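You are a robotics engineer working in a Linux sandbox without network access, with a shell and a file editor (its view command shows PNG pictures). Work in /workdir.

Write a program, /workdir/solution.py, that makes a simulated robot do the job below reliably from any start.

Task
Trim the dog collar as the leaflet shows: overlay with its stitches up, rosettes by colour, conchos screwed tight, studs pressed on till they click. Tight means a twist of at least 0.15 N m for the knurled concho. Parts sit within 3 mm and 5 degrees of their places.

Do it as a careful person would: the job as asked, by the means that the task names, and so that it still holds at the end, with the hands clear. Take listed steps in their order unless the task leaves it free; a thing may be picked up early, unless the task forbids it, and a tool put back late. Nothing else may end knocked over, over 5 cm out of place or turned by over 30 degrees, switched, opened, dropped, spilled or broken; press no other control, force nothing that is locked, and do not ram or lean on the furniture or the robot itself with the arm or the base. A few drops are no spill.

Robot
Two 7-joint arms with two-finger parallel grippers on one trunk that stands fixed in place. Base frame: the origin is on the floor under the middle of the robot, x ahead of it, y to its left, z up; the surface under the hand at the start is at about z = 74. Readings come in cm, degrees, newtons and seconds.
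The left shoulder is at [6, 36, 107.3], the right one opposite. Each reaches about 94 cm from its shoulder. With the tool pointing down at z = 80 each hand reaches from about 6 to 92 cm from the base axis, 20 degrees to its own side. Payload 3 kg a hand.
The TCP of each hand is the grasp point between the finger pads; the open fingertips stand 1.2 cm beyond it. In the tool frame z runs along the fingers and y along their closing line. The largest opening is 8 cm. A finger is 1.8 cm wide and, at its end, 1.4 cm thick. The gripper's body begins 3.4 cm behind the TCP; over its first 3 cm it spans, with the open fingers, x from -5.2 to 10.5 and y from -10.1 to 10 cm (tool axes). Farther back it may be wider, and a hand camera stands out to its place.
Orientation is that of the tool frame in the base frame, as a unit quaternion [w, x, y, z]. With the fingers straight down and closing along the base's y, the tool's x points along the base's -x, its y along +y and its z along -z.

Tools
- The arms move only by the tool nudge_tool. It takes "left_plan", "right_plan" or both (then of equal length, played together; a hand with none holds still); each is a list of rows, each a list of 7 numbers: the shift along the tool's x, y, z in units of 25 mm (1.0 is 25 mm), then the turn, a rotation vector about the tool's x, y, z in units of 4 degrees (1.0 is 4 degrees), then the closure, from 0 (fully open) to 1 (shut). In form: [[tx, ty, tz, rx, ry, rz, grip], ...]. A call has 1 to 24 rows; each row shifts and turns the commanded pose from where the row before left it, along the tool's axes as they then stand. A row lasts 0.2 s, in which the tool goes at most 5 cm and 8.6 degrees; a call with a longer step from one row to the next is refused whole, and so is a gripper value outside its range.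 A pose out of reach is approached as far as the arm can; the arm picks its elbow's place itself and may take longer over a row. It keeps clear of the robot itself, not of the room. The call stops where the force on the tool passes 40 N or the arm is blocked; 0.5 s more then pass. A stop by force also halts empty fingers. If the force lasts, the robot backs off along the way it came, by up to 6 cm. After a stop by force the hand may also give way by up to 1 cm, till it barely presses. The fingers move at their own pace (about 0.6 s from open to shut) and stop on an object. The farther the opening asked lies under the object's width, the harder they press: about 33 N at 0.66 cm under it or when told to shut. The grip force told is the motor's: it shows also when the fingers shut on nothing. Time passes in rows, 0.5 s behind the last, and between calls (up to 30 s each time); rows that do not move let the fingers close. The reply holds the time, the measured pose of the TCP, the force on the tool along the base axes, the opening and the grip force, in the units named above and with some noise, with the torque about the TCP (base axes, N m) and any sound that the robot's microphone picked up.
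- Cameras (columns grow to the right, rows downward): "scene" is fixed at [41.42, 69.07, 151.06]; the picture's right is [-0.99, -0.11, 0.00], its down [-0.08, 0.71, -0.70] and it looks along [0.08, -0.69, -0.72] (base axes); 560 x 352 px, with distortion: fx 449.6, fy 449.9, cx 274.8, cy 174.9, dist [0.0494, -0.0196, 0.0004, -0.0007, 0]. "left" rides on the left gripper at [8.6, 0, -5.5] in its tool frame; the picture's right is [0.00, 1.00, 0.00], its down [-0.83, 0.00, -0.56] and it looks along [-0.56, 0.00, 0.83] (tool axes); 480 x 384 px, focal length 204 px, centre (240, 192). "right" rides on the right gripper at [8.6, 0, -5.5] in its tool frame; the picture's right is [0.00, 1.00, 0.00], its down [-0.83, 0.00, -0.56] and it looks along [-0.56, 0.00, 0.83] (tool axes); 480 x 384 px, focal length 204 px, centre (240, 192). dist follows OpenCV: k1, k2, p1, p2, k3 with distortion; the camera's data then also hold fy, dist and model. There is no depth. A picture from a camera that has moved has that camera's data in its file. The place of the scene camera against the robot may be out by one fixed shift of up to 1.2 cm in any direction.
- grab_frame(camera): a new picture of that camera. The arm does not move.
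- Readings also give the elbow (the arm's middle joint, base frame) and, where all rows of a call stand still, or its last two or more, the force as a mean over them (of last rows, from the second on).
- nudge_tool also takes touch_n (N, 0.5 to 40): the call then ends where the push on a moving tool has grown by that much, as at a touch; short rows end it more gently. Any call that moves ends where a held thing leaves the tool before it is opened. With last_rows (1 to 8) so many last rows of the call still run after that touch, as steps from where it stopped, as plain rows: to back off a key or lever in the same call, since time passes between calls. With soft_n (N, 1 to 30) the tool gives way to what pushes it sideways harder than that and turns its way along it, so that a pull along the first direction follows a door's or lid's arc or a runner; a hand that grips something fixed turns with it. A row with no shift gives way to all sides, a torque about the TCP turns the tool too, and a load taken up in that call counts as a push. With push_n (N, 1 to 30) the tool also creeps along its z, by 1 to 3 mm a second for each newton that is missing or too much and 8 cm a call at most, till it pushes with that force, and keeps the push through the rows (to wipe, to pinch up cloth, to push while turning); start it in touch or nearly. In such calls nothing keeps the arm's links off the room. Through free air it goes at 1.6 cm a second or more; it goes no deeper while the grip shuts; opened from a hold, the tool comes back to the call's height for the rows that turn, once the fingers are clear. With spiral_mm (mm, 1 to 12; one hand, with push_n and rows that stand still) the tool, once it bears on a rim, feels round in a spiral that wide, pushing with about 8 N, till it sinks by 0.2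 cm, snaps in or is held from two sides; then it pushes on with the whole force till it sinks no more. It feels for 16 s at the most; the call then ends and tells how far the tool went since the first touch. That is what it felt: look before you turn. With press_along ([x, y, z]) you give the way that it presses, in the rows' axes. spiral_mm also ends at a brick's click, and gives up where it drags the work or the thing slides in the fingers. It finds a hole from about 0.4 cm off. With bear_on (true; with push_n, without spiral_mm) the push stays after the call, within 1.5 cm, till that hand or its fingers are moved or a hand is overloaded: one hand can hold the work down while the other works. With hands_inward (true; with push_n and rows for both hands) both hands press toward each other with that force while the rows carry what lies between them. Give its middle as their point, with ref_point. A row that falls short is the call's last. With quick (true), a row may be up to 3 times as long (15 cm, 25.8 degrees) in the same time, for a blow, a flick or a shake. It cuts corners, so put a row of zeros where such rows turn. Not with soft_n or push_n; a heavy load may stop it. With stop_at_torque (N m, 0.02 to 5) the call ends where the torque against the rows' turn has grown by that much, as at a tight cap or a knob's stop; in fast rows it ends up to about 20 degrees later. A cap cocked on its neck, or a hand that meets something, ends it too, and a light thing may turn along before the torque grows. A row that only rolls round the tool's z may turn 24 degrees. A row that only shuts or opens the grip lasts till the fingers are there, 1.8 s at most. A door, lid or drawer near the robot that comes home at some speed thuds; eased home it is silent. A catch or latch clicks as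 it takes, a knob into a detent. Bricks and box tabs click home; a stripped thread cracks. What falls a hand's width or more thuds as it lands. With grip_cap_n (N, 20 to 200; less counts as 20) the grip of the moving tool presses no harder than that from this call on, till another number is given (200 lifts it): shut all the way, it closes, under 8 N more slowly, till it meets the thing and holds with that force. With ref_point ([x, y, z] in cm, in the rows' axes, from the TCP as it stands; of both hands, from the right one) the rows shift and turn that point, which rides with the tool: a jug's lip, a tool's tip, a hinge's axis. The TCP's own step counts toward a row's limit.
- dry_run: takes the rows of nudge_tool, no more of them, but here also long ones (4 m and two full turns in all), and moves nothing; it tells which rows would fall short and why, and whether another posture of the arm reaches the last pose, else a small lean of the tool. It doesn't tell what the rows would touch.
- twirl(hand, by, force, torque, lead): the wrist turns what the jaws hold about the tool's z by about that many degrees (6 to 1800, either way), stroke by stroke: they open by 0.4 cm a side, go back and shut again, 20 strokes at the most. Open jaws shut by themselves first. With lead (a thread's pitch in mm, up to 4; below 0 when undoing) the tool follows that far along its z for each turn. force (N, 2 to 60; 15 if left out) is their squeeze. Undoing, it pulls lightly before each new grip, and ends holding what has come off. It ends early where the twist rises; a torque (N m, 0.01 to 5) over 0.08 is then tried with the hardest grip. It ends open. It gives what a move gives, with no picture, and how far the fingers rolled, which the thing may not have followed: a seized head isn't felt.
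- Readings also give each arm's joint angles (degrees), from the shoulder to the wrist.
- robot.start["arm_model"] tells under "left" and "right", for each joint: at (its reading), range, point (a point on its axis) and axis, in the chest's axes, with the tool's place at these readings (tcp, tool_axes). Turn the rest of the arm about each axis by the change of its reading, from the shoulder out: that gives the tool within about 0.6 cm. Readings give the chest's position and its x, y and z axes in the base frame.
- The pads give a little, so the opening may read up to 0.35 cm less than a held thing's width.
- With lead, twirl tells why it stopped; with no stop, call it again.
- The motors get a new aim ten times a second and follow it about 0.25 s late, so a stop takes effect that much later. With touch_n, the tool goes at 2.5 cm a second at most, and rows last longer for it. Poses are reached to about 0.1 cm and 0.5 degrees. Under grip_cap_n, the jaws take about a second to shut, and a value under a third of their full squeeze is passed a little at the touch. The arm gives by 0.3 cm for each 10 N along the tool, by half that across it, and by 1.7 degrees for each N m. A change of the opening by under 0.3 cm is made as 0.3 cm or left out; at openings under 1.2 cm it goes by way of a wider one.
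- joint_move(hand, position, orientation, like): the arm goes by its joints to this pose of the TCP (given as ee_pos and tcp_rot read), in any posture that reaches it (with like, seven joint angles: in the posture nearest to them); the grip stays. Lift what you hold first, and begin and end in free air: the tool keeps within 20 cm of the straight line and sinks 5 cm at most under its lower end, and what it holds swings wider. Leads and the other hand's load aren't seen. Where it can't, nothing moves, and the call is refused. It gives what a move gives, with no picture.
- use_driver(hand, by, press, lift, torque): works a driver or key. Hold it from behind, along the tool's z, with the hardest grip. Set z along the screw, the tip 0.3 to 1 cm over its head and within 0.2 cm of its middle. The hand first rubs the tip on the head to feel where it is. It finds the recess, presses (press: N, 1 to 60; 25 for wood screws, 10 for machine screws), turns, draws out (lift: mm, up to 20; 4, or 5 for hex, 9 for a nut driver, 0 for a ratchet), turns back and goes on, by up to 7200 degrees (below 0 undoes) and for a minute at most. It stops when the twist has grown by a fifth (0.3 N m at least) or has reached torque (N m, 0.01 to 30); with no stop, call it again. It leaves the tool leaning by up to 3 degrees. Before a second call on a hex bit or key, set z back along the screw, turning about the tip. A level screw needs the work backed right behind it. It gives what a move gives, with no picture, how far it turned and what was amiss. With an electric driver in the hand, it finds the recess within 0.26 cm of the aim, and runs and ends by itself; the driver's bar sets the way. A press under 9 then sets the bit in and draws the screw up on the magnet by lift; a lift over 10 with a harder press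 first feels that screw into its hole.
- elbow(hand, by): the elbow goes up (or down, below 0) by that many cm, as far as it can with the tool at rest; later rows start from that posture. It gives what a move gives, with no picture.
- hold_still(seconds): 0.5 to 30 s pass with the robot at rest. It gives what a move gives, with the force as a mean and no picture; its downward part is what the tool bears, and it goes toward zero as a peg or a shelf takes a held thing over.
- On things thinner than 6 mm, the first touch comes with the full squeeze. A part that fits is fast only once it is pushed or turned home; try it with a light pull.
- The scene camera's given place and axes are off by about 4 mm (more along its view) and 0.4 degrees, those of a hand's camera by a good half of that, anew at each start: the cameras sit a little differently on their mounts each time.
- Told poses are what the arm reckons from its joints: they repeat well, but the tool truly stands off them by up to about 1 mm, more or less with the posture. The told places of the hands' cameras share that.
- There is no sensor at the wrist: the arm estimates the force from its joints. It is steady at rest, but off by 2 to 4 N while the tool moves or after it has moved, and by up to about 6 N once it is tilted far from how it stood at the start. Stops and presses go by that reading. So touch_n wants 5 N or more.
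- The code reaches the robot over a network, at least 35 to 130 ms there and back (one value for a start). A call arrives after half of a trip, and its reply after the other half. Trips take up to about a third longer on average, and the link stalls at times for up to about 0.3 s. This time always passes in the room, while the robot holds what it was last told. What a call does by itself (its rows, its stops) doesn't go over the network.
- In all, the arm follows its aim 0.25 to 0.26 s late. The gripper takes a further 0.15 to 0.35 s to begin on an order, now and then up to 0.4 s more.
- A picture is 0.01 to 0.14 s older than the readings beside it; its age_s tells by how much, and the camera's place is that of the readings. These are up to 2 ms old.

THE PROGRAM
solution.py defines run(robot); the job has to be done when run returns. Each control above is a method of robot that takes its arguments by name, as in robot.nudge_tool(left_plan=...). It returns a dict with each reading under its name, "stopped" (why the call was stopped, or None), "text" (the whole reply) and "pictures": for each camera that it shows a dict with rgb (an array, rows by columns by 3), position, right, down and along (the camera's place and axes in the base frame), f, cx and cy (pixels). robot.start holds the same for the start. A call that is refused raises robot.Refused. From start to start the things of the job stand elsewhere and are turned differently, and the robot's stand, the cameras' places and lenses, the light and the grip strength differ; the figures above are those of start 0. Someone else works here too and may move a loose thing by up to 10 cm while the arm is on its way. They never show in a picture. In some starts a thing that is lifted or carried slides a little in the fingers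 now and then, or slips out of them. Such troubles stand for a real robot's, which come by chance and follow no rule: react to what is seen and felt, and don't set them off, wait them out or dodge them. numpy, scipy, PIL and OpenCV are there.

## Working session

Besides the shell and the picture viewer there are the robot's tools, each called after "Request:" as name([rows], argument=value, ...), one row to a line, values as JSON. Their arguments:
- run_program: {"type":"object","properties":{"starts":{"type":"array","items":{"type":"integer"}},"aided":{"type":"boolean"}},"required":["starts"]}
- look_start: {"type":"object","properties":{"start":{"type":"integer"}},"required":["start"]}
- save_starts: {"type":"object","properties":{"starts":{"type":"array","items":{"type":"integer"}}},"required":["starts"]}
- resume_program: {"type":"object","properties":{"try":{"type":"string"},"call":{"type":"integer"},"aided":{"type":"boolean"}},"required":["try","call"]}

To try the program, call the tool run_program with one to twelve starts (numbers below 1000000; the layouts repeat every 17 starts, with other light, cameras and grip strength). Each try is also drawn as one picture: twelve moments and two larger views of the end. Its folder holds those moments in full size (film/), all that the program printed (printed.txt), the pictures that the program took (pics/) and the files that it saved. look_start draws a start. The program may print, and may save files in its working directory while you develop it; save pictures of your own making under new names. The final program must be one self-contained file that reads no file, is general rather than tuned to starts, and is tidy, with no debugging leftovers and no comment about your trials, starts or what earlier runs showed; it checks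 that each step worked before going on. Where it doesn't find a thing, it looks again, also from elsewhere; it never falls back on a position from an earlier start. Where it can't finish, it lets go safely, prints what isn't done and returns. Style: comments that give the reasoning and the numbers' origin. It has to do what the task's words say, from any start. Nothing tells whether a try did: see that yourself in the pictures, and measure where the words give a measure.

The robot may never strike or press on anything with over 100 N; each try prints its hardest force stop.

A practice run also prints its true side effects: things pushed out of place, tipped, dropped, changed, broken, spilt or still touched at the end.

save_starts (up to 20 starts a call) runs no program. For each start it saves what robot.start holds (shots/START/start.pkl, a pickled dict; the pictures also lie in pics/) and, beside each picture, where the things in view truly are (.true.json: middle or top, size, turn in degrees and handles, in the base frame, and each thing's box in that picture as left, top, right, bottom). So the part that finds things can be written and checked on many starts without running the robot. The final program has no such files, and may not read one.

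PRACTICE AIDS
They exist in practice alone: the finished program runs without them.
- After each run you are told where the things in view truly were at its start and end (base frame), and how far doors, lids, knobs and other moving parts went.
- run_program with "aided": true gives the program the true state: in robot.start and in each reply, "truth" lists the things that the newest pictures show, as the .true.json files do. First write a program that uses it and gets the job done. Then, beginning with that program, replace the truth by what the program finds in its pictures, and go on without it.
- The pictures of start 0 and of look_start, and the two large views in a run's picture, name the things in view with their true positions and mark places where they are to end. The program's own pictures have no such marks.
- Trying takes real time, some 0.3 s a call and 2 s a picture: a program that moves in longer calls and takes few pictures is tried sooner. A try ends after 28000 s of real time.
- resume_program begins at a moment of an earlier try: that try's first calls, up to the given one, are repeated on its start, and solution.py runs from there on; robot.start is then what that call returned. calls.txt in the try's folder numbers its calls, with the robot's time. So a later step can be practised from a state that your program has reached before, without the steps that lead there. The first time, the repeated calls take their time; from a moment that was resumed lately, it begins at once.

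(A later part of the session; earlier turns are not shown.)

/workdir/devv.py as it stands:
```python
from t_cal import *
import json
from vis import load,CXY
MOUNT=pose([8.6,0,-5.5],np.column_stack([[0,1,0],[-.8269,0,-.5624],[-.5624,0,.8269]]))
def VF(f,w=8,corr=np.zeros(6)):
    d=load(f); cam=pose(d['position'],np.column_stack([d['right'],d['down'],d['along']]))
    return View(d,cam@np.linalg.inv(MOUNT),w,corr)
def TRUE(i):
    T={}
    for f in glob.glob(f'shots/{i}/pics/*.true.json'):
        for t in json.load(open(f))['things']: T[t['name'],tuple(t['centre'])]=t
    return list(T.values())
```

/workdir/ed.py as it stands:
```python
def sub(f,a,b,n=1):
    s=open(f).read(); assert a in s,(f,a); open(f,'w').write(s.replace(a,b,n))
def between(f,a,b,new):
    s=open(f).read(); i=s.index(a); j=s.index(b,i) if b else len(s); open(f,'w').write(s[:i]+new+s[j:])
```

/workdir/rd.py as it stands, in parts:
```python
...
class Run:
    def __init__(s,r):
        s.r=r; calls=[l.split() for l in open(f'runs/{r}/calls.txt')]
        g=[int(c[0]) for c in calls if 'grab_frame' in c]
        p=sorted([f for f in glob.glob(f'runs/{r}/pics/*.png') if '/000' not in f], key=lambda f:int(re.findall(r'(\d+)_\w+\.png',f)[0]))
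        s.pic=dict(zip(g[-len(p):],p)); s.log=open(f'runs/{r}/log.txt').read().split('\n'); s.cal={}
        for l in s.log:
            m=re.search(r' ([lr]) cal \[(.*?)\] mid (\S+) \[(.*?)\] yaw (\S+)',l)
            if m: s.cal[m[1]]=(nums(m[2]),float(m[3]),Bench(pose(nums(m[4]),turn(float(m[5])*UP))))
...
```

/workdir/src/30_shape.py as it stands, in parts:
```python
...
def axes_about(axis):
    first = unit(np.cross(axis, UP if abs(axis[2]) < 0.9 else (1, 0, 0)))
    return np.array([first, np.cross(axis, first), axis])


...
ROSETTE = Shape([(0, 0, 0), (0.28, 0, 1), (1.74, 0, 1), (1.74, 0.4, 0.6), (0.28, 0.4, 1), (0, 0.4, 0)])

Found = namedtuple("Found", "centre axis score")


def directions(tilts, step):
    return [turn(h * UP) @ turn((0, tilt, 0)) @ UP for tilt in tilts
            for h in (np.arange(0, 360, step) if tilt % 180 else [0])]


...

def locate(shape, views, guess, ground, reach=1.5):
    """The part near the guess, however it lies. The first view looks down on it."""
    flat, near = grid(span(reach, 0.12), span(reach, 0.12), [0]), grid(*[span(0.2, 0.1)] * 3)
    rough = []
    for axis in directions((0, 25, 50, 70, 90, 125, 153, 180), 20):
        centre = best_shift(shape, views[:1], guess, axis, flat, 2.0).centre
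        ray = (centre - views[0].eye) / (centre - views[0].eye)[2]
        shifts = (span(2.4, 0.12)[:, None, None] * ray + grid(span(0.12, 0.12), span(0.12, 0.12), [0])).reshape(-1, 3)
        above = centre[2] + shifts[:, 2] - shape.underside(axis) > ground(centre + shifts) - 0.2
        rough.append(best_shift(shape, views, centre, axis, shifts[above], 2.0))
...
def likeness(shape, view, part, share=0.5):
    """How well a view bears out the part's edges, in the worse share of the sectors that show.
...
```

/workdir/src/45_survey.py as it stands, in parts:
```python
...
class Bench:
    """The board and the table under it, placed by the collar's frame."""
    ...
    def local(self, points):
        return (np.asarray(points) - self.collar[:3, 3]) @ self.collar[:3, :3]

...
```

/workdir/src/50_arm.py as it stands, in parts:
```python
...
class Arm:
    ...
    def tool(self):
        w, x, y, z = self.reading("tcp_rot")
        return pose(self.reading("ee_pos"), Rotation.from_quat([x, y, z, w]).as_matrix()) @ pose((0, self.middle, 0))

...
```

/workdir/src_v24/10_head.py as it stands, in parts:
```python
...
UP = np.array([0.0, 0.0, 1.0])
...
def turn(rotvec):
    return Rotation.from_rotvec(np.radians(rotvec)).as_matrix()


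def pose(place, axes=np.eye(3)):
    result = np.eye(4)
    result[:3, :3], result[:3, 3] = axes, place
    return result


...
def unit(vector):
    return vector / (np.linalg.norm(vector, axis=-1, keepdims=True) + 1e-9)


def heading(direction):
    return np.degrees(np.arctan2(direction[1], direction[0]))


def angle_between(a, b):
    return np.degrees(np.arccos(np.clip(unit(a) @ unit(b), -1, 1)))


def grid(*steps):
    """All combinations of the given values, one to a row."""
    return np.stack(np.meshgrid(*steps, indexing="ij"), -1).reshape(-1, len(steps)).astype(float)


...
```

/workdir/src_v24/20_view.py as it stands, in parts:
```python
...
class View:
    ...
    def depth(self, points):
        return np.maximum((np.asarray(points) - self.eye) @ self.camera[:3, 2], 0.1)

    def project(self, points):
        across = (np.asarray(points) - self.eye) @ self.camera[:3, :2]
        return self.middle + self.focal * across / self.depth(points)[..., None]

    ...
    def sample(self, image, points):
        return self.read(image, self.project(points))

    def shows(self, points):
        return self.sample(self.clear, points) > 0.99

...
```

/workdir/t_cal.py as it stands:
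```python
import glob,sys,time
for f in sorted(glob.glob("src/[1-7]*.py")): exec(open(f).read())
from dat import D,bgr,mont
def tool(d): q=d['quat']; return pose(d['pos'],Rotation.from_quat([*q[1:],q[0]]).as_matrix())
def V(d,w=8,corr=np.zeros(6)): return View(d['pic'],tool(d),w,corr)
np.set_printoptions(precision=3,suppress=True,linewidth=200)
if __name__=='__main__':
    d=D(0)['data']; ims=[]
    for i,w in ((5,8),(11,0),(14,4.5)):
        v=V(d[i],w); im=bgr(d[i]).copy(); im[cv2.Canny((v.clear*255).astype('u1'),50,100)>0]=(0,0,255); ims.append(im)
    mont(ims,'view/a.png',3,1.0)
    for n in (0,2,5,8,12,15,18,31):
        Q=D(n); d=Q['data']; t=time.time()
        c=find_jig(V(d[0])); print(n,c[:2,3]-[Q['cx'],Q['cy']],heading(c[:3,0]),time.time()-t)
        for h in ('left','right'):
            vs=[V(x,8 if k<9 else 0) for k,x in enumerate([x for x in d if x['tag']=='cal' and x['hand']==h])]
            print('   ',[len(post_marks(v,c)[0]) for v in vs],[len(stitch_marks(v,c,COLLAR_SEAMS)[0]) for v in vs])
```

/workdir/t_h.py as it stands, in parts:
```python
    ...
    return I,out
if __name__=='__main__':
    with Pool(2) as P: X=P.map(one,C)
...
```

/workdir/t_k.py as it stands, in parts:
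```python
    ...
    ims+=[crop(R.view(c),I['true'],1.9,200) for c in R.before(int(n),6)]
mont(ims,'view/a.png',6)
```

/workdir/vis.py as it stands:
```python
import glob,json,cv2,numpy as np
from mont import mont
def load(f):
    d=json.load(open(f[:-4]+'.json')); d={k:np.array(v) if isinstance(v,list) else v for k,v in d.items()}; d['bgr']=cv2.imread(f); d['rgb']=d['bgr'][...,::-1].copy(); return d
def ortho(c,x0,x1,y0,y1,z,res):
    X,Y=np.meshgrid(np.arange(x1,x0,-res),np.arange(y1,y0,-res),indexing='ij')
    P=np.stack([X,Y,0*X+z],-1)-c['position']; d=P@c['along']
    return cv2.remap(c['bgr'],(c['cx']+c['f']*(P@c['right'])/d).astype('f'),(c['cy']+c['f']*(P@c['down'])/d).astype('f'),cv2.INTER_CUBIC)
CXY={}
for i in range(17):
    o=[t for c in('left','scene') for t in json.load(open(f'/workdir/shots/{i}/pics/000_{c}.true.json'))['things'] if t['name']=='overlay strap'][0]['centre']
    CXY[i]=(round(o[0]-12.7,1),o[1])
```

View /workdir/runs/026_start209/film.png

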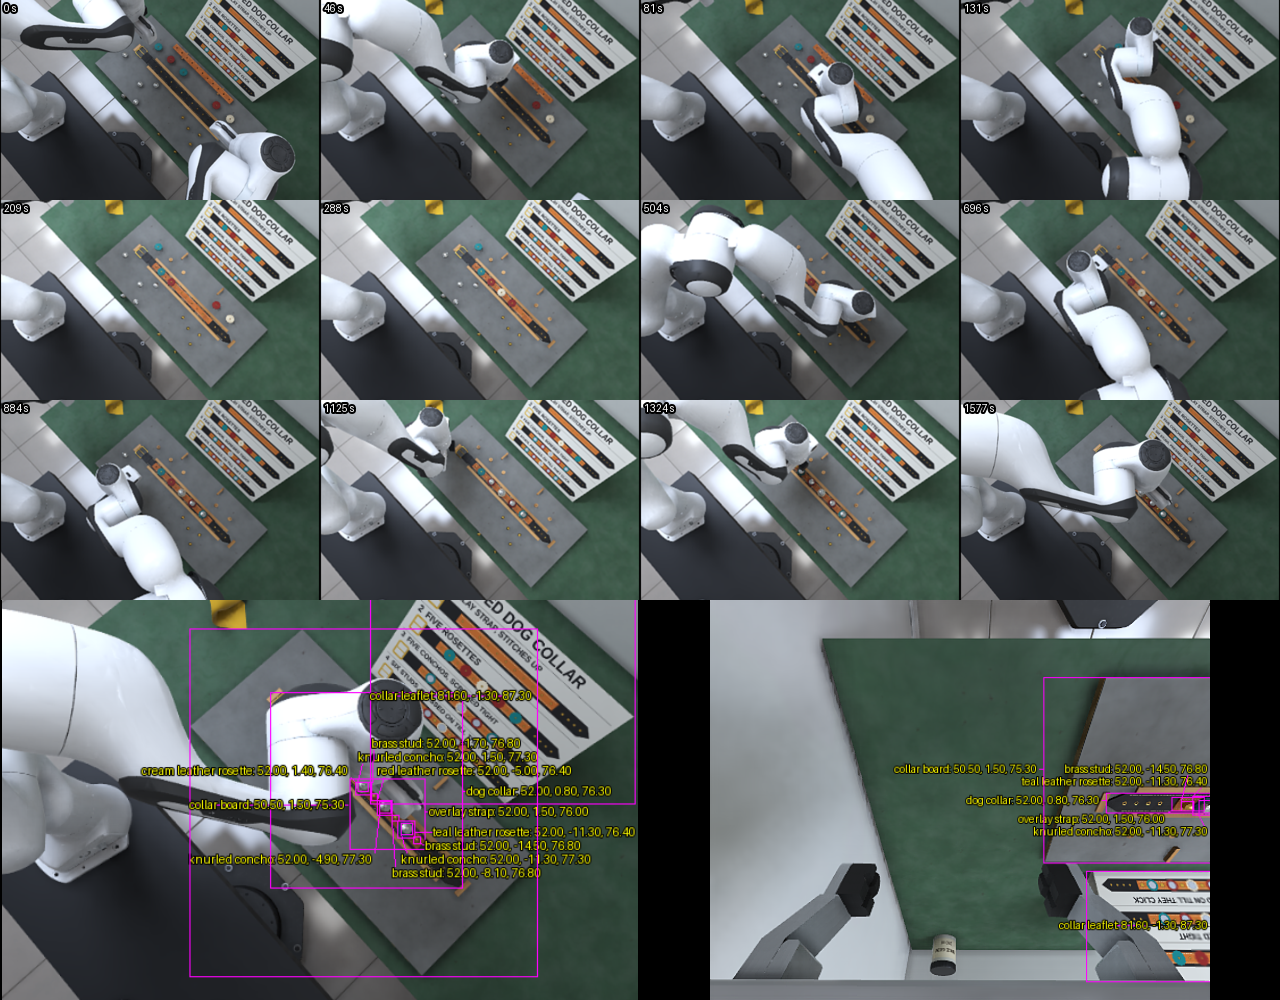

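```bash
cd /workdir && tail -4 runs/026_start209/calls.txt; ls runs/026_start209/pics | sort -n | tail -4
```

```text
947 1571.8 s nudge_tool
948 1573.2 s nudge_tool
949 1574.0 s nudge_tool
950 1577.0 s nudge_tool
991_left.json
991_left.png
1001_left.json
1001_left.png
```

```bash
cd /workdir && cat > t_end.py <<'EOF'
# last close-up of each post, one row a run
from devv import *
import re
rows=[]
for r in sys.argv[1:]:
    s=int(r.split('start')[1]); cx,cy=CXY[s%17]
    fs=sorted([f for f in glob.glob(f'runs/{r}/pics/*.png') if 'scene' not in f],key=lambda f:-int(re.findall(r'(\d+)_\w+\.png',f)[0]))
    vs=[VF(f,2.5) for f in fs[:70]]; row=[]
    for n in range(-5,6):
        c=np.array([cx,cy+3.2*n,76.9]); im=np.zeros((124,124,3),'u1')
        for f,v in zip(fs,vs):
            if v.depth(c)<17 and v.shows(c+grid((-1.2,0,1.2),(-1.2,0,1.2),(0,1))).all() and unit(c-v.eye)[2]<-0.55:
                p=v.project(c); k=124/(2*204/v.depth(c)*2.0)
                im=cv2.warpAffine(v.rgb[...,::-1].astype('u1'),np.array([[k,0,62-k*p[0]],[0,k,62-k*p[1]]]),(124,124),flags=cv2.INTER_CUBIC)
                cv2.putText(im,f'{s}:{n}',(2,12),0,.4,(255,255,255)); break
        row.append(im)
    rows.append(np.hstack(row))
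cv2.imwrite('view/a.png',np.vstack(rows))
EOF
python3 t_end.py 025_start20{4,5,6,7} 026_start{208,209,211,216}
```

```text
(no output)
```

View /workdir/view/a.png

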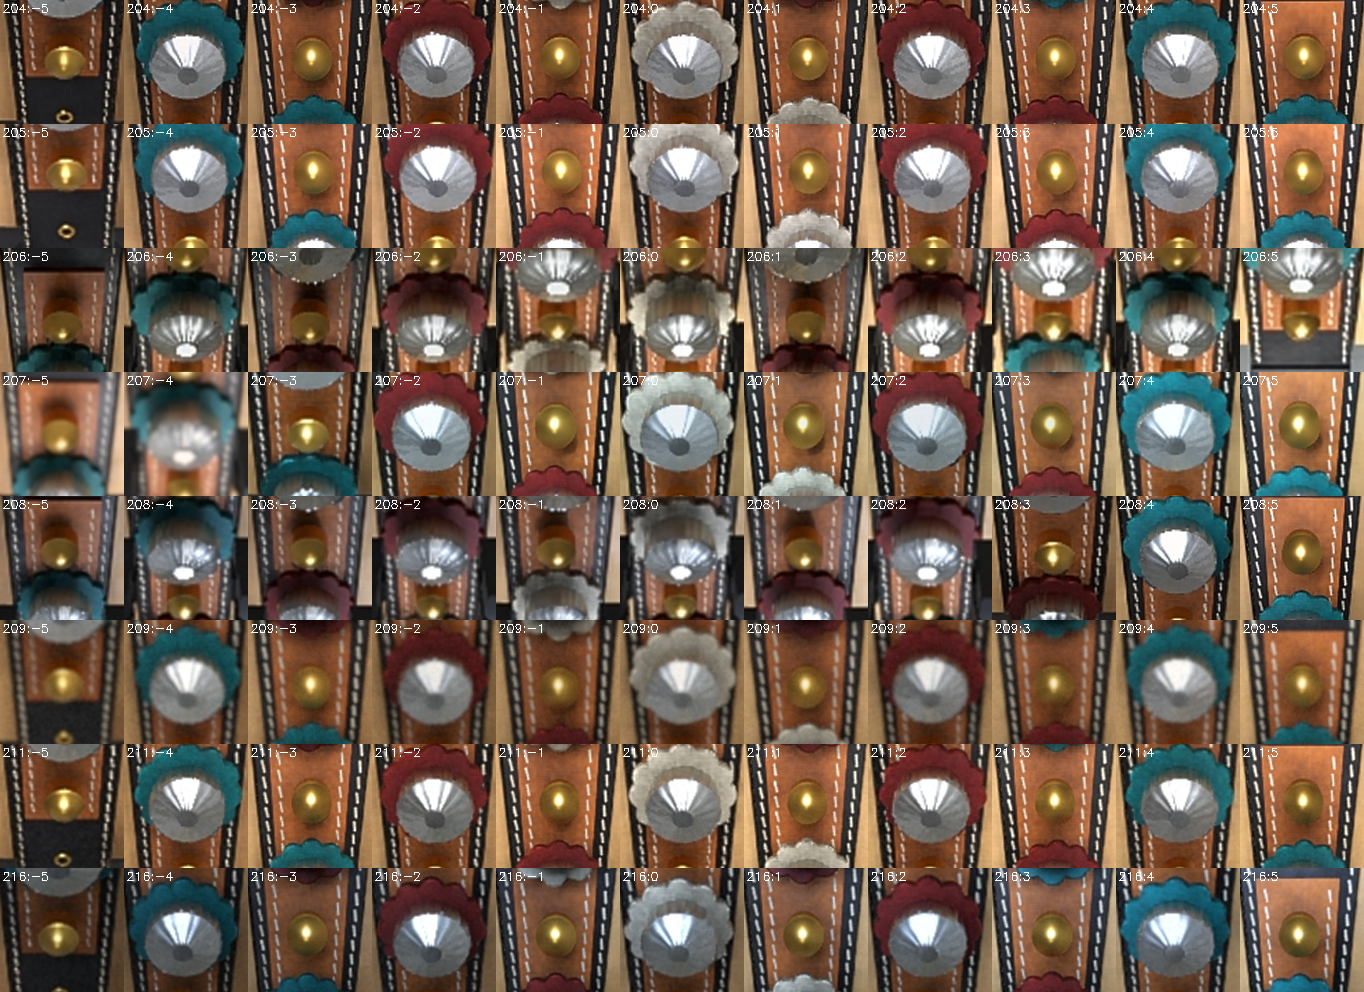

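Request:
run_program(starts=[212,215,218,219,220,221,210,213])

```text
start 212: the program ran to its end; ended at 1554 s after 941 calls; force stops 0; side effects: none; picture: runs/027_start212/film.png
truly, at the start (base frame, cm): overlay strap middle [69.7, -3.5, 76.3], turned -90.0 degrees; teal leather rosette middle [64.0, 18.5, 76.4], turned -90.0 degrees; red leather rosette middle [64.0, -17.5, 76.4], turned -90.0 degrees; cream leather rosette middle [64.0, -25.5, 76.4], turned -90.0 degrees; red leather rosette middle [64.0, 10.5, 76.4], turned -90.0 degrees; teal leather rosette middle [64.0, 2.5, 76.4], turned -90.0 degrees; knurled concho middle [46.8, 18.0, 76.1], turned -108.0 degrees; knurled concho middle [50.0, 12.5, 76.1], turned 90.0 degrees; knurled concho middle [46.7, -1.2, 76.1], turned 170.0 degrees; knurled concho middle [43.9, 9.1, 76.1], turned -67.0 degrees; knurled concho middle [40.7, -2.0, 76.1], turned 58.0 degrees; brass stud middle [50.0, -11.5, 76.0], turned 90.0 degrees; brass stud middle [47.2, -18.1, 76.0], turned 11.0 degrees; brass stud middle [50.1, -20.0, 76.0], turned 87.0 degrees; brass stud middle [44.5, -11.5, 76.0], turned 90.0 degrees; brass stud middle [44.5, -16.5, 76.0], turned 90.0 degrees
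truly, at the end (base frame, cm): overlay strap middle [57.0, -3.5, 76.0], turned -90.0 degrees; teal leather rosette middle [57.0, -16.3, 76.4], turned -90.0 degrees; red leather rosette middle [57.1, -9.9, 76.4], turned -90.0 degrees; cream leather rosette middle [57.1, -3.5, 76.4], turned -88.0 degrees; red leather rosette middle [57.1, 2.9, 76.4], turned -92.0 degrees; teal leather rosette middle [57.1, 9.3, 76.4], turned -91.0 degrees; knurled concho middle [57.1, -3.5, 77.3], turned -122.0 degrees; knurled concho middle [57.1, -9.9, 77.3], turned 82.0 degrees; knurled concho middle [57.1, -16.3, 77.3], turned 158.0 degrees; knurled concho middle [57.1, 2.9, 77.3], turned -79.0 degrees; knurled concho middle [57.1, 9.3, 77.3], turned 46.0 degrees; brass stud middle [57.1, 12.5, 76.8], turned 94.0 degrees; brass stud middle [57.1, -0.3, 76.8], turned -20.0 degrees; brass stud middle [57.1, -6.7, 76.8], turned 69.0 degrees; brass stud middle [57.1, 6.1, 76.8], turned 89.0 degrees; brass stud middle [57.1, -13.1, 76.8], turned 90.0 degrees
Once more: the fingers didn't get the stud by its sides.
The collar is trimmed.

start 215: the program ran to its end; ended at 1543 s after 912 calls; force stops 0; side effects: none; picture: runs/027_start215/film.png
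truly, at the start (base frame, cm): overlay strap middle [74.7, 6.5, 76.3], turned -90.0 degrees; teal leather rosette middle [69.0, 28.5, 76.4], turned -90.0 degrees; red leather rosette middle [69.0, -7.5, 76.4], turned -90.0 degrees; cream leather rosette middle [69.0, -15.5, 76.4], turned -90.0 degrees; red leather rosette middle [69.0, 20.5, 76.4], turned -90.0 degrees; teal leather rosette middle [69.0, 12.5, 76.4], turned -90.0 degrees; knurled concho middle [55.0, 28.5, 76.1], turned 90.0 degrees; knurled concho middle [55.0, 22.5, 76.1], turned 90.0 degrees; knurled concho middle [55.4, 14.5, 76.1], turned 126.0 degrees; knurled concho middle [45.7, 16.3, 76.1], turned -9.0 degrees; knurled concho middle [44.0, 8.9, 76.1], turned 160.0 degrees; brass stud middle [56.7, -3.3, 76.0], turned 62.0 degrees; brass stud middle [57.4, -6.8, 76.0], turned 144.0 degrees; brass stud middle [55.0, -11.5, 76.0], turned 90.0 degrees; brass stud middle [43.7, -4.0, 76.0], turned 31.0 degrees; brass stud middle [42.5, -7.5, 74.6], turned -31.0 degrees
truly, at the end (base frame, cm): overlay strap middle [62.0, 6.5, 76.0], turned -90.0 degrees; teal leather rosette middle [62.0, -6.3, 76.4], turned -90.0 degrees; red leather rosette middle [61.9, 0.1, 76.4], turned -91.0 degrees; cream leather rosette middle [61.9, 6.5, 76.4], turned -90.0 degrees; red leather rosette middle [62.0, 12.9, 76.4], turned -90.0 degrees; teal leather rosette middle [62.0, 19.2, 76.4], turned -90.0 degrees; knurled concho middle [62.0, 6.5, 77.3], turned 81.0 degrees; knurled concho middle [62.0, 0.1, 77.3], turned 81.0 degrees; knurled concho middle [62.0, -6.3, 77.3], turned 157.0 degrees; knurled concho middle [62.0, 19.3, 77.3], turned -22.0 degrees; knurled concho middle [62.0, 12.9, 77.3],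 turned 148.0 degrees; brass stud middle [62.0, 22.5, 76.8], turned 1.0 degrees; brass stud middle [62.0, 16.1, 76.8], turned -125.0 degrees; brass stud middle [62.0, 9.7, 76.8], turned 90.0 degrees; brass stud middle [62.0, -3.1, 76.8], turned 31.0 degrees; brass stud middle [62.0, -9.5, 76.8], turned 60.0 degrees
The collar is trimmed.

start 218: the program ran to its end; ended at 1566 s after 916 calls; force stops 0; side effects: none; picture: runs/027_start218/film.png
truly, at the start (base frame, cm): overlay strap middle [69.7, 1.5, 76.3], turned -90.0 degrees; teal leather rosette middle [64.0, 23.5, 76.4], turned -90.0 degrees; red leather rosette middle [64.0, -12.5, 76.4], turned -90.0 degrees; cream leather rosette middle [64.0, -20.5, 76.4], turned -90.0 degrees; red leather rosette middle [64.0, 15.5, 76.4], turned -90.0 degrees; teal leather rosette middle [64.0, 7.5, 76.4], turned -90.0 degrees; knurled concho middle [50.0, 23.5, 76.1], turned 90.0 degrees; knurled concho middle [50.0, 17.5, 76.1], turned 90.0 degrees; knurled concho middle [48.9, 6.1, 76.1], turned 43.0 degrees; knurled concho middle [44.2, 20.8, 76.1], turned 56.0 degrees; knurled concho middle [42.8, 8.9, 76.1], turned 180.0 degrees; brass stud middle [46.2, -1.4, 76.0], turned 153.0 degrees; brass stud middle [49.2, -4.9, 76.0], turned -165.0 degrees; brass stud middle [50.0, -16.5, 76.0], turned 90.0 degrees; brass stud middle [38.6, -1.5, 76.0], turned 135.0 degrees; brass stud middle [37.6, -12.3, 74.6], turned -178.0 degrees
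truly, at the end (base frame, cm): overlay strap middle [57.0, 1.4, 76.0], turned -90.0 degrees; teal leather rosette middle [57.0, -11.4, 76.4], turned -90.0 degrees; red leather rosette middle [57.0, -4.9, 76.4], turned -90.0 degrees; cream leather rosette middle [57.0, 1.4, 76.4], turned -92.0 degrees; red leather rosette middle [57.0, 7.9, 76.4], turned -90.0 degrees; teal leather rosette middle [57.0, 14.3, 76.4], turned -92.0 degrees; knurled concho middle [57.0, 1.4, 77.3], turned 82.0 degrees; knurled concho middle [57.0, -5.0, 77.3], turned 82.0 degrees; knurled concho middle [57.0, 14.2, 77.3], turned 31.0 degrees; knurled concho middle [57.0, 7.8, 77.3], turned 48.0 degrees; knurled concho middle [57.0, -11.4, 77.3], turned 169.0 degrees; brass stud middle [57.0, 17.4, 76.8], turned 157.0 degrees; brass stud middle [57.0, 11.0, 76.8], turned -161.0 degrees; brass stud middle [57.0, 4.6, 76.8], turned 90.0 degrees; brass stud middle [57.0, -1.8, 76.8], turned 135.0 degrees; brass stud middle [57.0, -8.2, 76.8], turned -87.0 degrees
The collar is trimmed.

start 219: the program ran to its end; ended at 1558 s after 918 calls; force stops 0; side effects: none; picture: runs/027_start219/film.png
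truly, at the start (base frame, cm): overlay strap middle [79.7, -3.5, 76.3], turned -90.0 degrees; teal leather rosette middle [74.0, 18.5, 76.4], turned -90.0 degrees; red leather rosette middle [74.0, -17.5, 76.4], turned -90.0 degrees; cream leather rosette middle [74.0, -25.5, 76.4], turned -90.0 degrees; red leather rosette middle [74.0, 10.5, 76.4], turned -90.0 degrees; teal leather rosette middle [74.0, 2.5, 76.4], turned -90.0 degrees; knurled concho middle [61.5, 19.4, 76.1], turned 125.0 degrees; knurled concho middle [62.1, 12.3, 76.1], turned -180.0 degrees; knurled concho middle [60.1, 4.0, 76.1], turned -105.0 degrees; knurled concho middle [51.5, 12.7, 76.1], turned 163.0 degrees; knurled concho middle [58.3, -1.9, 76.1], turned 31.0 degrees; brass stud middle [60.9, -9.7, 76.0], turned -81.0 degrees; brass stud middle [60.0, -16.5, 76.0], turned 90.0 degrees; brass stud middle [60.0, -21.5, 76.0], turned 90.0 degrees; brass stud middle [51.9, -7.1, 76.0], turned 168.0 degrees; brass stud middle [57.1, -15.0, 76.0], turned -124.0 degrees
truly, at the end (base frame, cm): overlay strap middle [67.0, -3.5, 76.0], turned -90.0 degrees; teal leather rosette middle [67.0, -16.3, 76.4], turned -90.0 degrees; red leather rosette middle [67.1, -9.9, 76.4], turned -89.0 degrees; cream leather rosette middle [67.0, -3.5, 76.4], turned -90.0 degrees; red leather rosette middle [67.0, 3.0, 76.4], turned -91.0 degrees; teal leather rosette middle [67.1, 9.3, 76.4], turned -92.0 degrees; knurled concho middle [67.0, 2.9, 77.3], turned -171.0 degrees; knurled concho middle [67.0, -9.9, 77.3], turned -101.0 degrees; knurled concho middle [67.0, -16.3, 77.3], turned -125.0 degrees; knurled concho middle [67.0, -3.5, 77.3], turned 145.0 degrees; knurled concho middle [67.0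, 9.3, 77.3], turned 7.0 degrees; brass stud middle [67.0, 12.5, 76.8], turned -36.0 degrees; brass stud middle [67.0, -0.3, 76.8], turned 89.0 degrees; brass stud middle [67.0, -13.1, 76.8], turned 91.0 degrees; brass stud middle [67.0, 6.1, 76.8], turned 169.0 degrees; brass stud middle [67.0, -6.7, 76.8], turned -123.0 degrees
The collar is trimmed.

start 220: the program ran to its end; ended at 1490 s after 906 calls; force stops 0; side effects: none; picture: runs/027_start220/film.png
truly, at the start (base frame, cm): overlay strap middle [59.7, 1.5, 76.3], turned -90.0 degrees; teal leather rosette middle [54.0, 23.5, 76.4], turned -90.0 degrees; red leather rosette middle [54.0, -12.5, 76.4], turned -90.0 degrees; cream leather rosette middle [54.0, -20.5, 76.4], turned -90.0 degrees; red leather rosette middle [54.0, 15.5, 76.4], turned -90.0 degrees; teal leather rosette middle [54.0, 7.5, 76.4], turned -90.0 degrees; knurled concho middle [41.0, 22.5, 76.1], turned 108.0 degrees; knurled concho middle [40.0, 17.5, 76.1], turned 90.0 degrees; knurled concho middle [39.6, 3.8, 76.1], turned 22.0 degrees; knurled concho middle [32.3, 20.1, 76.1], turned 73.0 degrees; knurled concho middle [30.9, 9.1, 76.1], turned 49.0 degrees; brass stud middle [42.0, -3.0, 76.0], turned 119.0 degrees; brass stud middle [40.0, -11.5, 76.0], turned 90.0 degrees; brass stud middle [40.0, -16.5, 76.0], turned 90.0 degrees; brass stud middle [36.5, -5.0, 76.0], turned 130.0 degrees; brass stud middle [36.2, -11.7, 76.0], turned 157.0 degrees
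truly, at the end (base frame, cm): overlay strap middle [47.0, 1.5, 76.0], turned -90.0 degrees; teal leather rosette middle [47.0, -11.3, 76.4], turned -91.0 degrees; red leather rosette middle [47.1, -4.9, 76.4], turned -90.0 degrees; cream leather rosette middle [47.0, 1.5, 76.4], turned -90.0 degrees; red leather rosette middle [47.1, 7.9, 76.4], turned -91.0 degrees; teal leather rosette middle [47.1, 14.3, 76.4], turned -90.0 degrees; knurled concho middle [47.0, 7.9, 77.3], turned 154.0 degrees; knurled concho middle [47.0, 1.5, 77.3], turned 80.0 degrees; knurled concho middle [47.0, -11.3, 77.3], turned 13.0 degrees; knurled concho middle [47.0, 14.3, 77.3], turned 58.0 degrees; knurled concho middle [47.0, -4.9, 77.3], turned 33.0 degrees; brass stud middle [47.0, 17.5, 76.8], turned -155.0 degrees; brass stud middle [47.0, 4.7, 76.8], turned 110.0 degrees; brass stud middle [47.0, -8.1, 76.8], turned 90.0 degrees; brass stud middle [47.0, 11.1, 76.8], turned 128.0 degrees; brass stud middle [47.0, -1.7, 76.8], turned 157.0 degrees
The collar is trimmed.

start 221: the program ran to its end; ended at 1825 s after 1142 calls; force stops 0; side effects: none; picture: runs/027_start221/film.png
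truly, at the start (base frame, cm): overlay strap middle [69.7, 1.5, 76.3], turned -90.0 degrees; teal leather rosette middle [64.0, 23.5, 76.4], turned -90.0 degrees; red leather rosette middle [64.0, -12.5, 76.4], turned -90.0 degrees; cream leather rosette middle [64.0, -20.5, 76.4], turned -90.0 degrees; red leather rosette middle [64.0, 15.5, 76.4], turned -90.0 degrees; teal leather rosette middle [64.0, 7.5, 76.4], turned -90.0 degrees; knurled concho middle [46.6, 29.5, 76.1], turned 14.0 degrees; knurled concho middle [48.8, 21.5, 76.1], turned -82.0 degrees; knurled concho middle [47.8, 12.7, 76.1], turned 148.0 degrees; knurled concho middle [36.1, 18.4, 74.7], turned 6.0 degrees; knurled concho middle [37.4, 7.2, 75.2], turned -47.0 degrees; brass stud middle [46.7, -3.8, 76.0], turned -57.0 degrees; brass stud middle [50.0, -11.5, 76.0], turned 90.0 degrees; brass stud middle [50.0, -16.5, 76.0], turned 90.0 degrees; brass stud middle [39.3, -5.4, 76.0], turned 14.0 degrees; brass stud middle [43.9, -13.1, 76.0], turned 75.0 degrees
truly, at the end (base frame, cm): overlay strap middle [57.0, 1.5, 76.0], turned -90.0 degrees; teal leather rosette middle [57.1, -11.3, 76.4], turned -5.0 degrees; red leather rosette middle [56.9, -4.9, 76.4], turned 159.0 degrees; red leather rosette middle [57.0, 7.8, 76.4], turned -89.0 degrees; teal leather rosette middle [57.0, 14.3, 76.4], turned -91.0 degrees; knurled concho middle [57.0, -4.9, 77.3], turned 2.0 degrees; knurled concho middle [57.0, -11.3, 77.3], turned 140.0 degrees; knurled concho middle [57.0, 14.3, 77.3], turned -172.0 degrees; knurled concho middle [57.0, 7.9, 77.3], turned -37.0 degrees; brass stud middle [57.0, -8.1, 76.8], turned 71.0 degrees; brass stud middle [57.0, -14.5, 76.8], turned 90.0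 degrees; dog collar middle [57.0, 0.9, 76.3], turned -90.0 degrees; collar board middle [55.5, 1.5, 75.3], turned -90.0 degrees; collar leaflet middle [87.7, 13.4, 87.3], turned -99.0 degrees
Once more: the red rosette slipped out of the fingers.
Once more: the teal rosette slipped out of the fingers.
Once more: no loose concho lies where one was seen.
The collar is trimmed.

start 210: the program ran to its end; ended at 1483 s after 931 calls; force stops 0; side effects: none; picture: runs/027_start210/film.png
truly, at the start (base frame, cm): overlay strap middle [64.7, -3.5, 76.3], turned -90.0 degrees; teal leather rosette middle [59.0, 18.5, 76.4], turned -90.0 degrees; red leather rosette middle [59.0, -17.5, 76.4], turned -90.0 degrees; cream leather rosette middle [59.0, -25.5, 76.4], turned -90.0 degrees; red leather rosette middle [59.0, 10.5, 76.4], turned -90.0 degrees; teal leather rosette middle [59.0, 2.5, 76.4], turned -90.0 degrees; knurled concho middle [44.3, 24.6, 76.1], turned 93.0 degrees; knurled concho middle [45.0, 12.5, 76.1], turned 90.0 degrees; knurled concho middle [44.6, 4.5, 76.1], turned 161.0 degrees; knurled concho middle [36.8, 15.6, 76.1], turned 36.0 degrees; knurled concho middle [35.8, 3.6, 76.1], turned 170.0 degrees; brass stud middle [46.6, -13.0, 76.0], turned 25.0 degrees; brass stud middle [46.7, -18.0, 76.0], turned -94.0 degrees; brass stud middle [45.0, -21.5, 76.0], turned 90.0 degrees; brass stud middle [35.9, -13.6, 76.0], turned -54.0 degrees; brass stud middle [34.3, -18.5, 76.0], turned 4.0 degrees
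truly, at the end (base frame, cm): overlay strap middle [52.0, -3.6, 76.0], turned -90.0 degrees; teal leather rosette middle [51.9, -16.4, 76.4], turned -90.0 degrees; red leather rosette middle [51.9, -9.9, 76.4], turned -90.0 degrees; cream leather rosette middle [51.9, -3.5, 76.4], turned -91.0 degrees; red leather rosette middle [52.0, 2.8, 76.4], turned -91.0 degrees; teal leather rosette middle [52.0, 9.2, 76.4], turned -91.0 degrees; knurled concho middle [52.0, 9.3, 77.3], turned 80.0 degrees; knurled concho middle [52.0, -3.5, 77.3], turned 81.0 degrees; knurled concho middle [52.0, -16.3, 77.3], turned 155.0 degrees; knurled concho middle [52.0, 2.9, 77.3], turned 23.0 degrees; knurled concho middle [52.0, -9.9, 77.3], turned 160.0 degrees; brass stud middle [52.0, 12.5, 76.8], turned 102.0 degrees; brass stud middle [52.0, 6.1, 76.8], turned -20.0 degrees; brass stud middle [52.0, -6.7, 76.8], turned 89.0 degrees; brass stud middle [52.0, -0.3, 76.8], turned -55.0 degrees; brass stud middle [52.0, -19.5, 76.8], turned -44.0 degrees
Once more: no loose stud lies where one was seen.
The collar is trimmed.

start 213: the program ran to its end; ended at 1577 s after 943 calls; force stops 0; side effects: none; picture: runs/027_start213/film.png
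truly, at the start (base frame, cm): overlay strap middle [74.7, 1.5, 76.3], turned -90.0 degrees; teal leather rosette middle [69.0, 23.5, 76.4], turned -90.0 degrees; red leather rosette middle [69.0, -12.5, 76.4], turned -90.0 degrees; cream leather rosette middle [69.0, -20.5, 76.4], turned -90.0 degrees; red leather rosette middle [69.0, 15.5, 76.4], turned -90.0 degrees; teal leather rosette middle [69.0, 7.5, 76.4], turned -90.0 degrees; knurled concho middle [56.1, 25.5, 76.1], turned 87.0 degrees; knurled concho middle [55.0, 17.5, 76.1], turned 90.0 degrees; knurled concho middle [55.0, 11.5, 76.1], turned 90.0 degrees; knurled concho middle [45.5, 20.1, 76.1], turned 53.0 degrees; knurled concho middle [49.2, 8.4, 76.1], turned -175.0 degrees; brass stud middle [56.5, -4.6, 76.0], turned 143.0 degrees; brass stud middle [57.2, -10.2, 76.0], turned -175.0 degrees; brass stud middle [55.0, -16.5, 76.0], turned 90.0 degrees; brass stud middle [49.9, -4.6, 76.0], turned -42.0 degrees; brass stud middle [49.8, -8.3, 76.0], turned 30.0 degrees
truly, at the end (base frame, cm): overlay strap middle [62.0, 1.5, 76.0], turned -90.0 degrees; teal leather rosette middle [62.1, -11.3, 76.4], turned -90.0 degrees; red leather rosette middle [62.0, -4.9, 76.4], turned -58.0 degrees; cream leather rosette middle [62.1, 1.5, 76.4], turned -90.0 degrees; red leather rosette middle [62.0, 7.9, 76.4], turned -88.0 degrees; teal leather rosette middle [62.1, 14.3, 76.4], turned -89.0 degrees; knurled concho middle [62.0, 7.9, 77.3], turned 145.0 degrees; knurled concho middle [62.0, 1.5, 77.3], turned 80.0 degrees; knurled concho middle [62.0, -4.9, 77.3], turned 80.0 degrees; knurled concho middle [62.0, 14.3, 77.3], turned 68.0 degrees; knurled concho middle [62.0, -11.3, 77.3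], turned -180.0 degrees; brass stud middle [62.0, 17.5, 76.8], turned -142.0 degrees; brass stud middle [62.0, 4.7, 76.8], turned -85.0 degrees; brass stud middle [62.0, -8.1, 76.8], turned 90.0 degrees; brass stud middle [62.0, 11.1, 76.8], turned -43.0 degrees; brass stud middle [62.0, -1.7, 76.8], turned 19.0 degrees
Once more: no loose concho lies where one was seen.
The collar is trimmed.
```

```bash
cd /workdir && python3 t_end.py 027_start{212,215,218,219,220,221,210,213} && cp view/a.png view/b.png && python3 - <<'EOF'
from devv import *
t=[x for x in TRUE(0) if 'rosette' in x['name']][0]; print(t)
import re
def ortho(v,c,z,rad=2.4,n=300):
    g=grid(np.linspace(rad,-rad,n),np.linspace(rad,-rad,n),[0]).reshape(n,n,3)+(c[0],c[1],z)
    return v.sample(v.rgb,g)[...,::-1].astype('u1')
r='027_start213'; cx,cy=CXY[9]
fs=sorted([f for f in glob.glob(f'runs/{r}/pics/*.png') if 'scene' not in f],key=lambda f:int(re.findall(r'(\d+)_\w+\.png',f)[0]))[:70]
vs=[VF(f) for f in fs]; ims=[]
for dy in (22,14,-22,-14):
    c=np.array([cx+7,cy+dy,76.6]); k=min(range(len(vs)),key=lambda i:np.linalg.norm(vs[i].eye-c)); print(fs[k],vs[k].eye); ims.append(ortho(vs[k],c,76.6))
lf=[v for v in vs if v.camera[2,2]>-0.5]; print(len(lf))
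L=cv2.resize(lf[0].rgb[20:200,60:420,::-1].astype('u1'),(1200,600),interpolation=cv2.INTER_CUBIC)
cv2.imwrite('view/a.png',np.vstack([np.hstack(ims),L]))
EOF
```

```text
{'name': 'teal leather rosette', 'centre': [64.0, 23.5, 76.4], 'size': [3.6, 3.6, 0.4], 'yaw': -90.0, 'tilt': 0, 'foot_top_z': [76.2, 76.6], 'box': [238, 94, 262, 120]}
runs/027_start213/pics/187_left.png [68.9  24.11 86.34]
runs/027_start213/pics/146_left.png [68.99 16.11 86.3 ]
runs/027_start213/pics/269_right.png [ 69.08 -21.17  86.27]
runs/027_start213/pics/257_right.png [ 69.2  -14.99  86.45]
2
```

View /workdir/view/b.png

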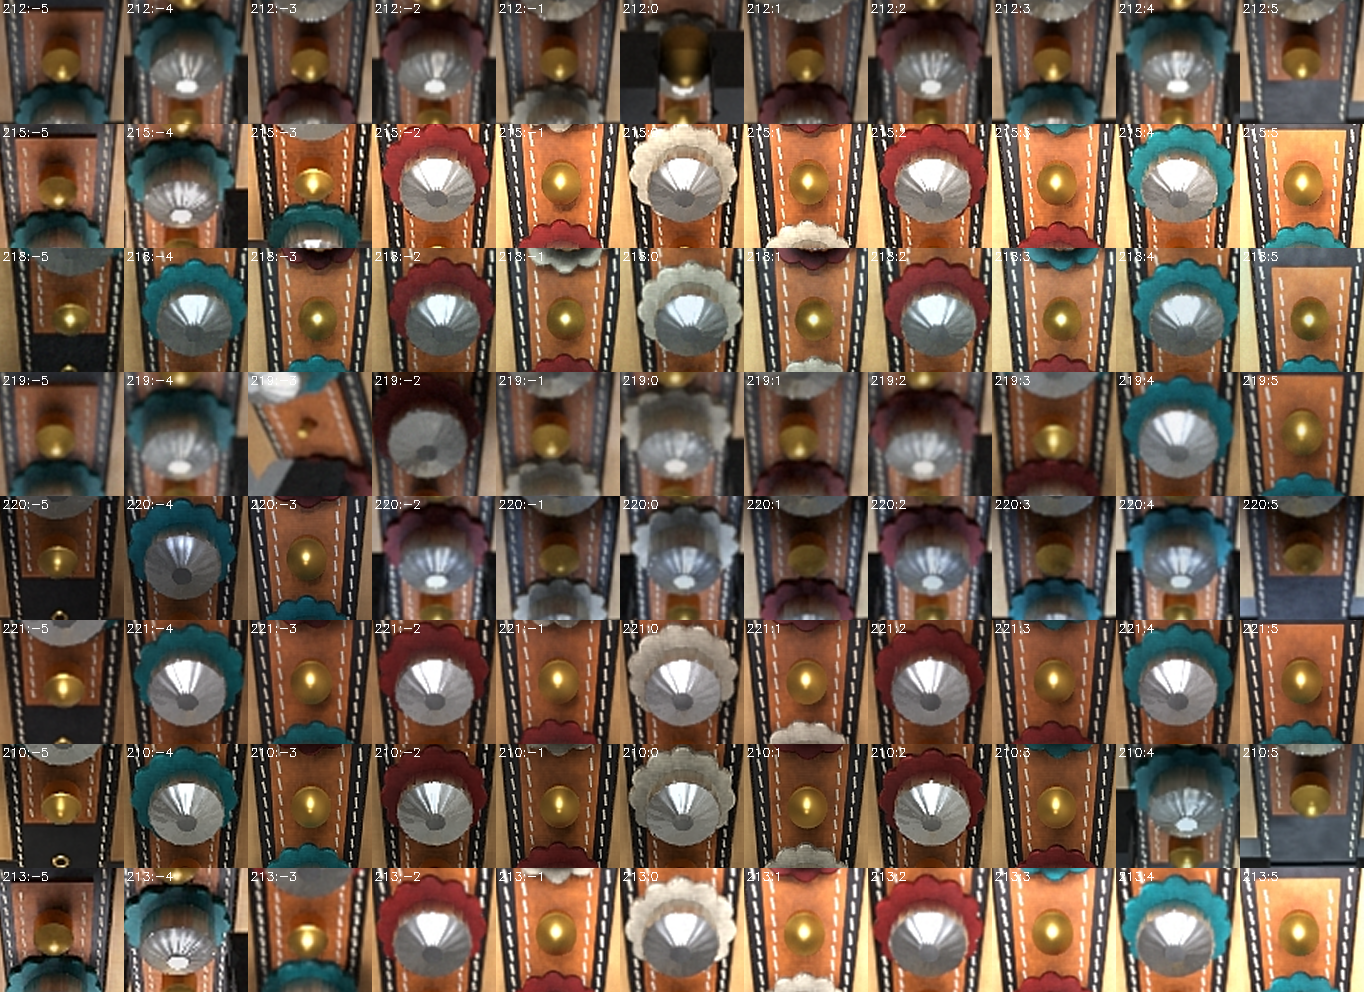

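View /workdir/view/a.png

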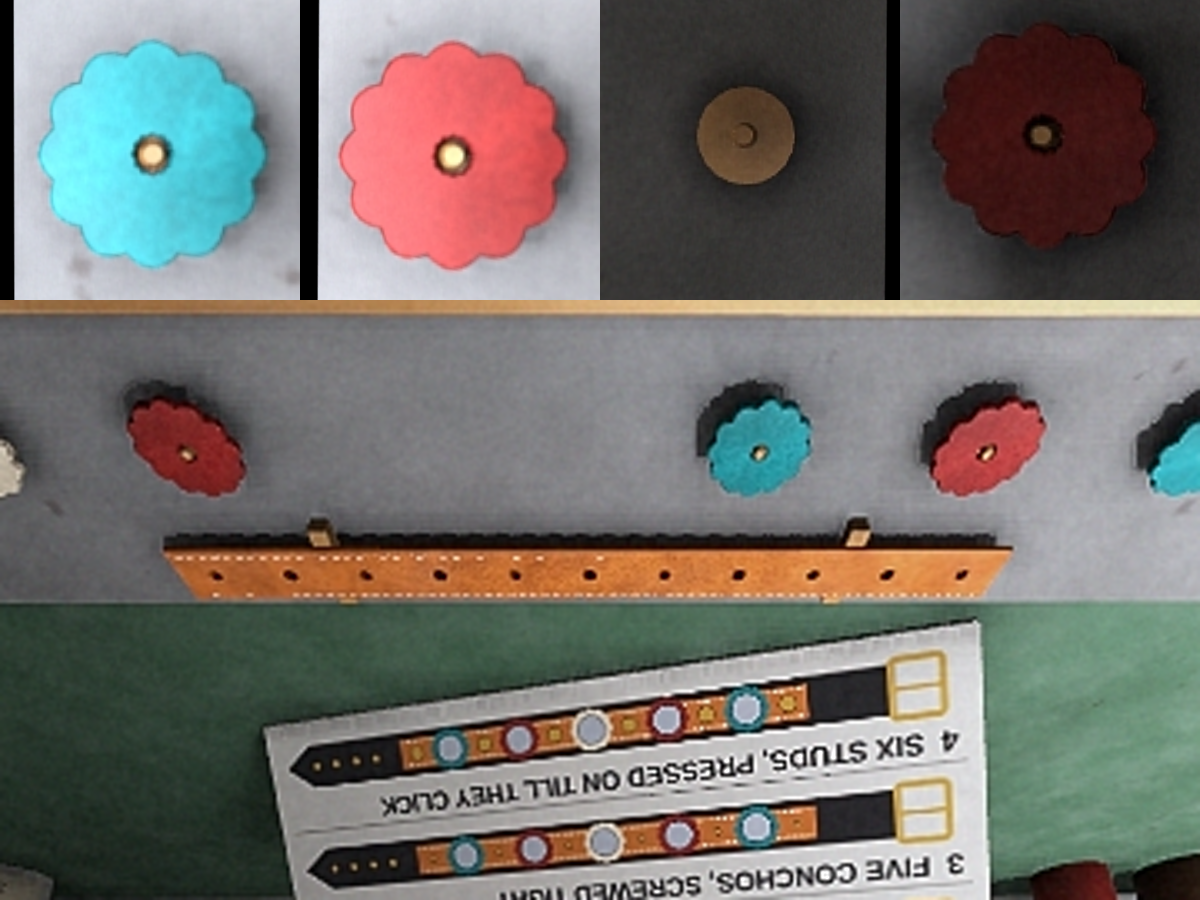

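```bash
cd /workdir && cat > /tmp/fix.py <<'EOF'
from ed import sub
sub('src/30_shape.py', '''def locate(shape, views, guess, ground, reach=1.5):
''', '''def petal_of(views, rosette):
    """The direction to the tip of a petal. Between notches and tips, the leather's colour comes once a petal."""
    plane, top = axes_about(rosette.axis), rosette.centre + ROSETTE.height / 2 * rosette.axis
    ways = np.array(directions([90], 2.5))
    wave = 0
    for view in views:
        rim, leather = (np.log(view.sample(view.rgb, top + radius * ways @ plane) + 10) for radius in (1.7, 1.3))
        unlike = np.minimum(np.linalg.norm(rim - leather, axis=1), 0.5)               # capped against glare
        wave += (unlike.mean() - unlike) * view.shows(top + 1.7 * ways @ plane) @ (ways @ (1, 1j, 0)) ** PETALS
    return turn(np.angle(wave, deg=True) / PETALS * UP)[:, 0] @ plane


def locate(shape, views, guess, ground, reach=1.5):
''')
sub('src/30_shape.py', '''
Found = namedtuple(''', '''PETALS = 12

Found = namedtuple(''')
EOF
PYTHONPATH=. python3 /tmp/fix.py && cat > t_pet.py <<'EOF'
# petal phase at every close look at a rosette of the given runs
from devv import *
import re
from multiprocessing import Pool
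def go(r):
    s=int(r.split('start')[1]); cx,cy=CXY[s%17]; b=Bench(pose((cx,cy,75.85)))
    fs=sorted([f for f in glob.glob(f'runs/{r}/pics/*.png') if 'scene' not in f],key=lambda f:int(re.findall(r'(\d+)_\w+\.png',f)[0]))[:100]
    vs=[VF(f) for f in fs]; out=[]
    for i in range(len(vs)-3):
        a,p,q=(v.tool[:3,3] for v in vs[i:i+3])
        if abs(p[0]-a[0]+4)<.6 and abs(abs(p[1]-a[1])-4.5)<.6 and abs(q[1]-p[1])<.6 and q[0]>p[0]+4:
            side=np.sign(p[1]-a[1]); g=np.array([a[0],a[1]+6.5*side,76.2])
            views=vs[i:i+3]
            part=locate(ROSETTE,views,g,b.ground)
            if likeness(ROSETTE,views[0],part)<.5: continue
            if part.axis[2]<0: part=Found(part.centre,-part.axis,0)
            h=lambda w:round((heading(petal_of(w,part))+15)%30-15,1)
            out.append(f"{b.local(part.centre).round(1)} t{angle_between(part.axis,UP):.0f} {h(views)} ({h(views[:1])}) grip{heading(vs[i+3].tool[:3,1]):.0f}")
    return r+' '+' | '.join(out)
if __name__=='__main__':
    for l in Pool(8).map(go,sys.argv[1:]): print(re.sub(' +',' ',l))
EOF
python3 t_pet.py 027_start{212,215,218,219,220,221,210,213} 026_start{208,209,211,216}
```

```text
Shell command timed out.
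Tool interaction exceeded 880.0 seconds.
```

```bash

```

```text
(no output)
```

```bash
cd /workdir && pkill -f t_pet.py; nproc; sed -i 's/    for l in Pool(8).map(go,sys.argv\[1:\]): print(re.sub(. +.,. .,l))/    for r in sys.argv[1:]: print(re.sub(" +"," ",go(r)),flush=True)/' t_pet.py && tail -2 t_pet.py && time OMP_NUM_THREADS=1 OPENBLAS_NUM_THREADS=1 timeout 200 python3 t_pet.py 027_start221
```

```text
2
if __name__=='__main__':
    for r in sys.argv[1:]: print(re.sub(" +"," ",go(r)),flush=True)
027_start221 [7. 6.1 0.8] t0 0.5 (0.3) grip-0 | [ 7. 14.1 0.8] t0 0.2 (0.1) grip-0 | [ 7.1 -22. 0.4] t0 -0.3 (-0.4) grip180 | [ 7.1 -14.1 0.4] t0 -0.4 (-0.4) grip180 | [ 5.1 -11.7 -0.4] t0 0.2 (-0.1) grip-105 | [ 7. 22.1 0.8] t0 0.6 (0.5) grip-0 | [ 5. 12.4 -0.1] t0 1.9 (1.5) grip-75 | [-10.4 27.8 -0.3] t10 -2.3 (-3.1) grip0
real	0m11.063s
user	0m9.968s
sys	0m0.569s
```

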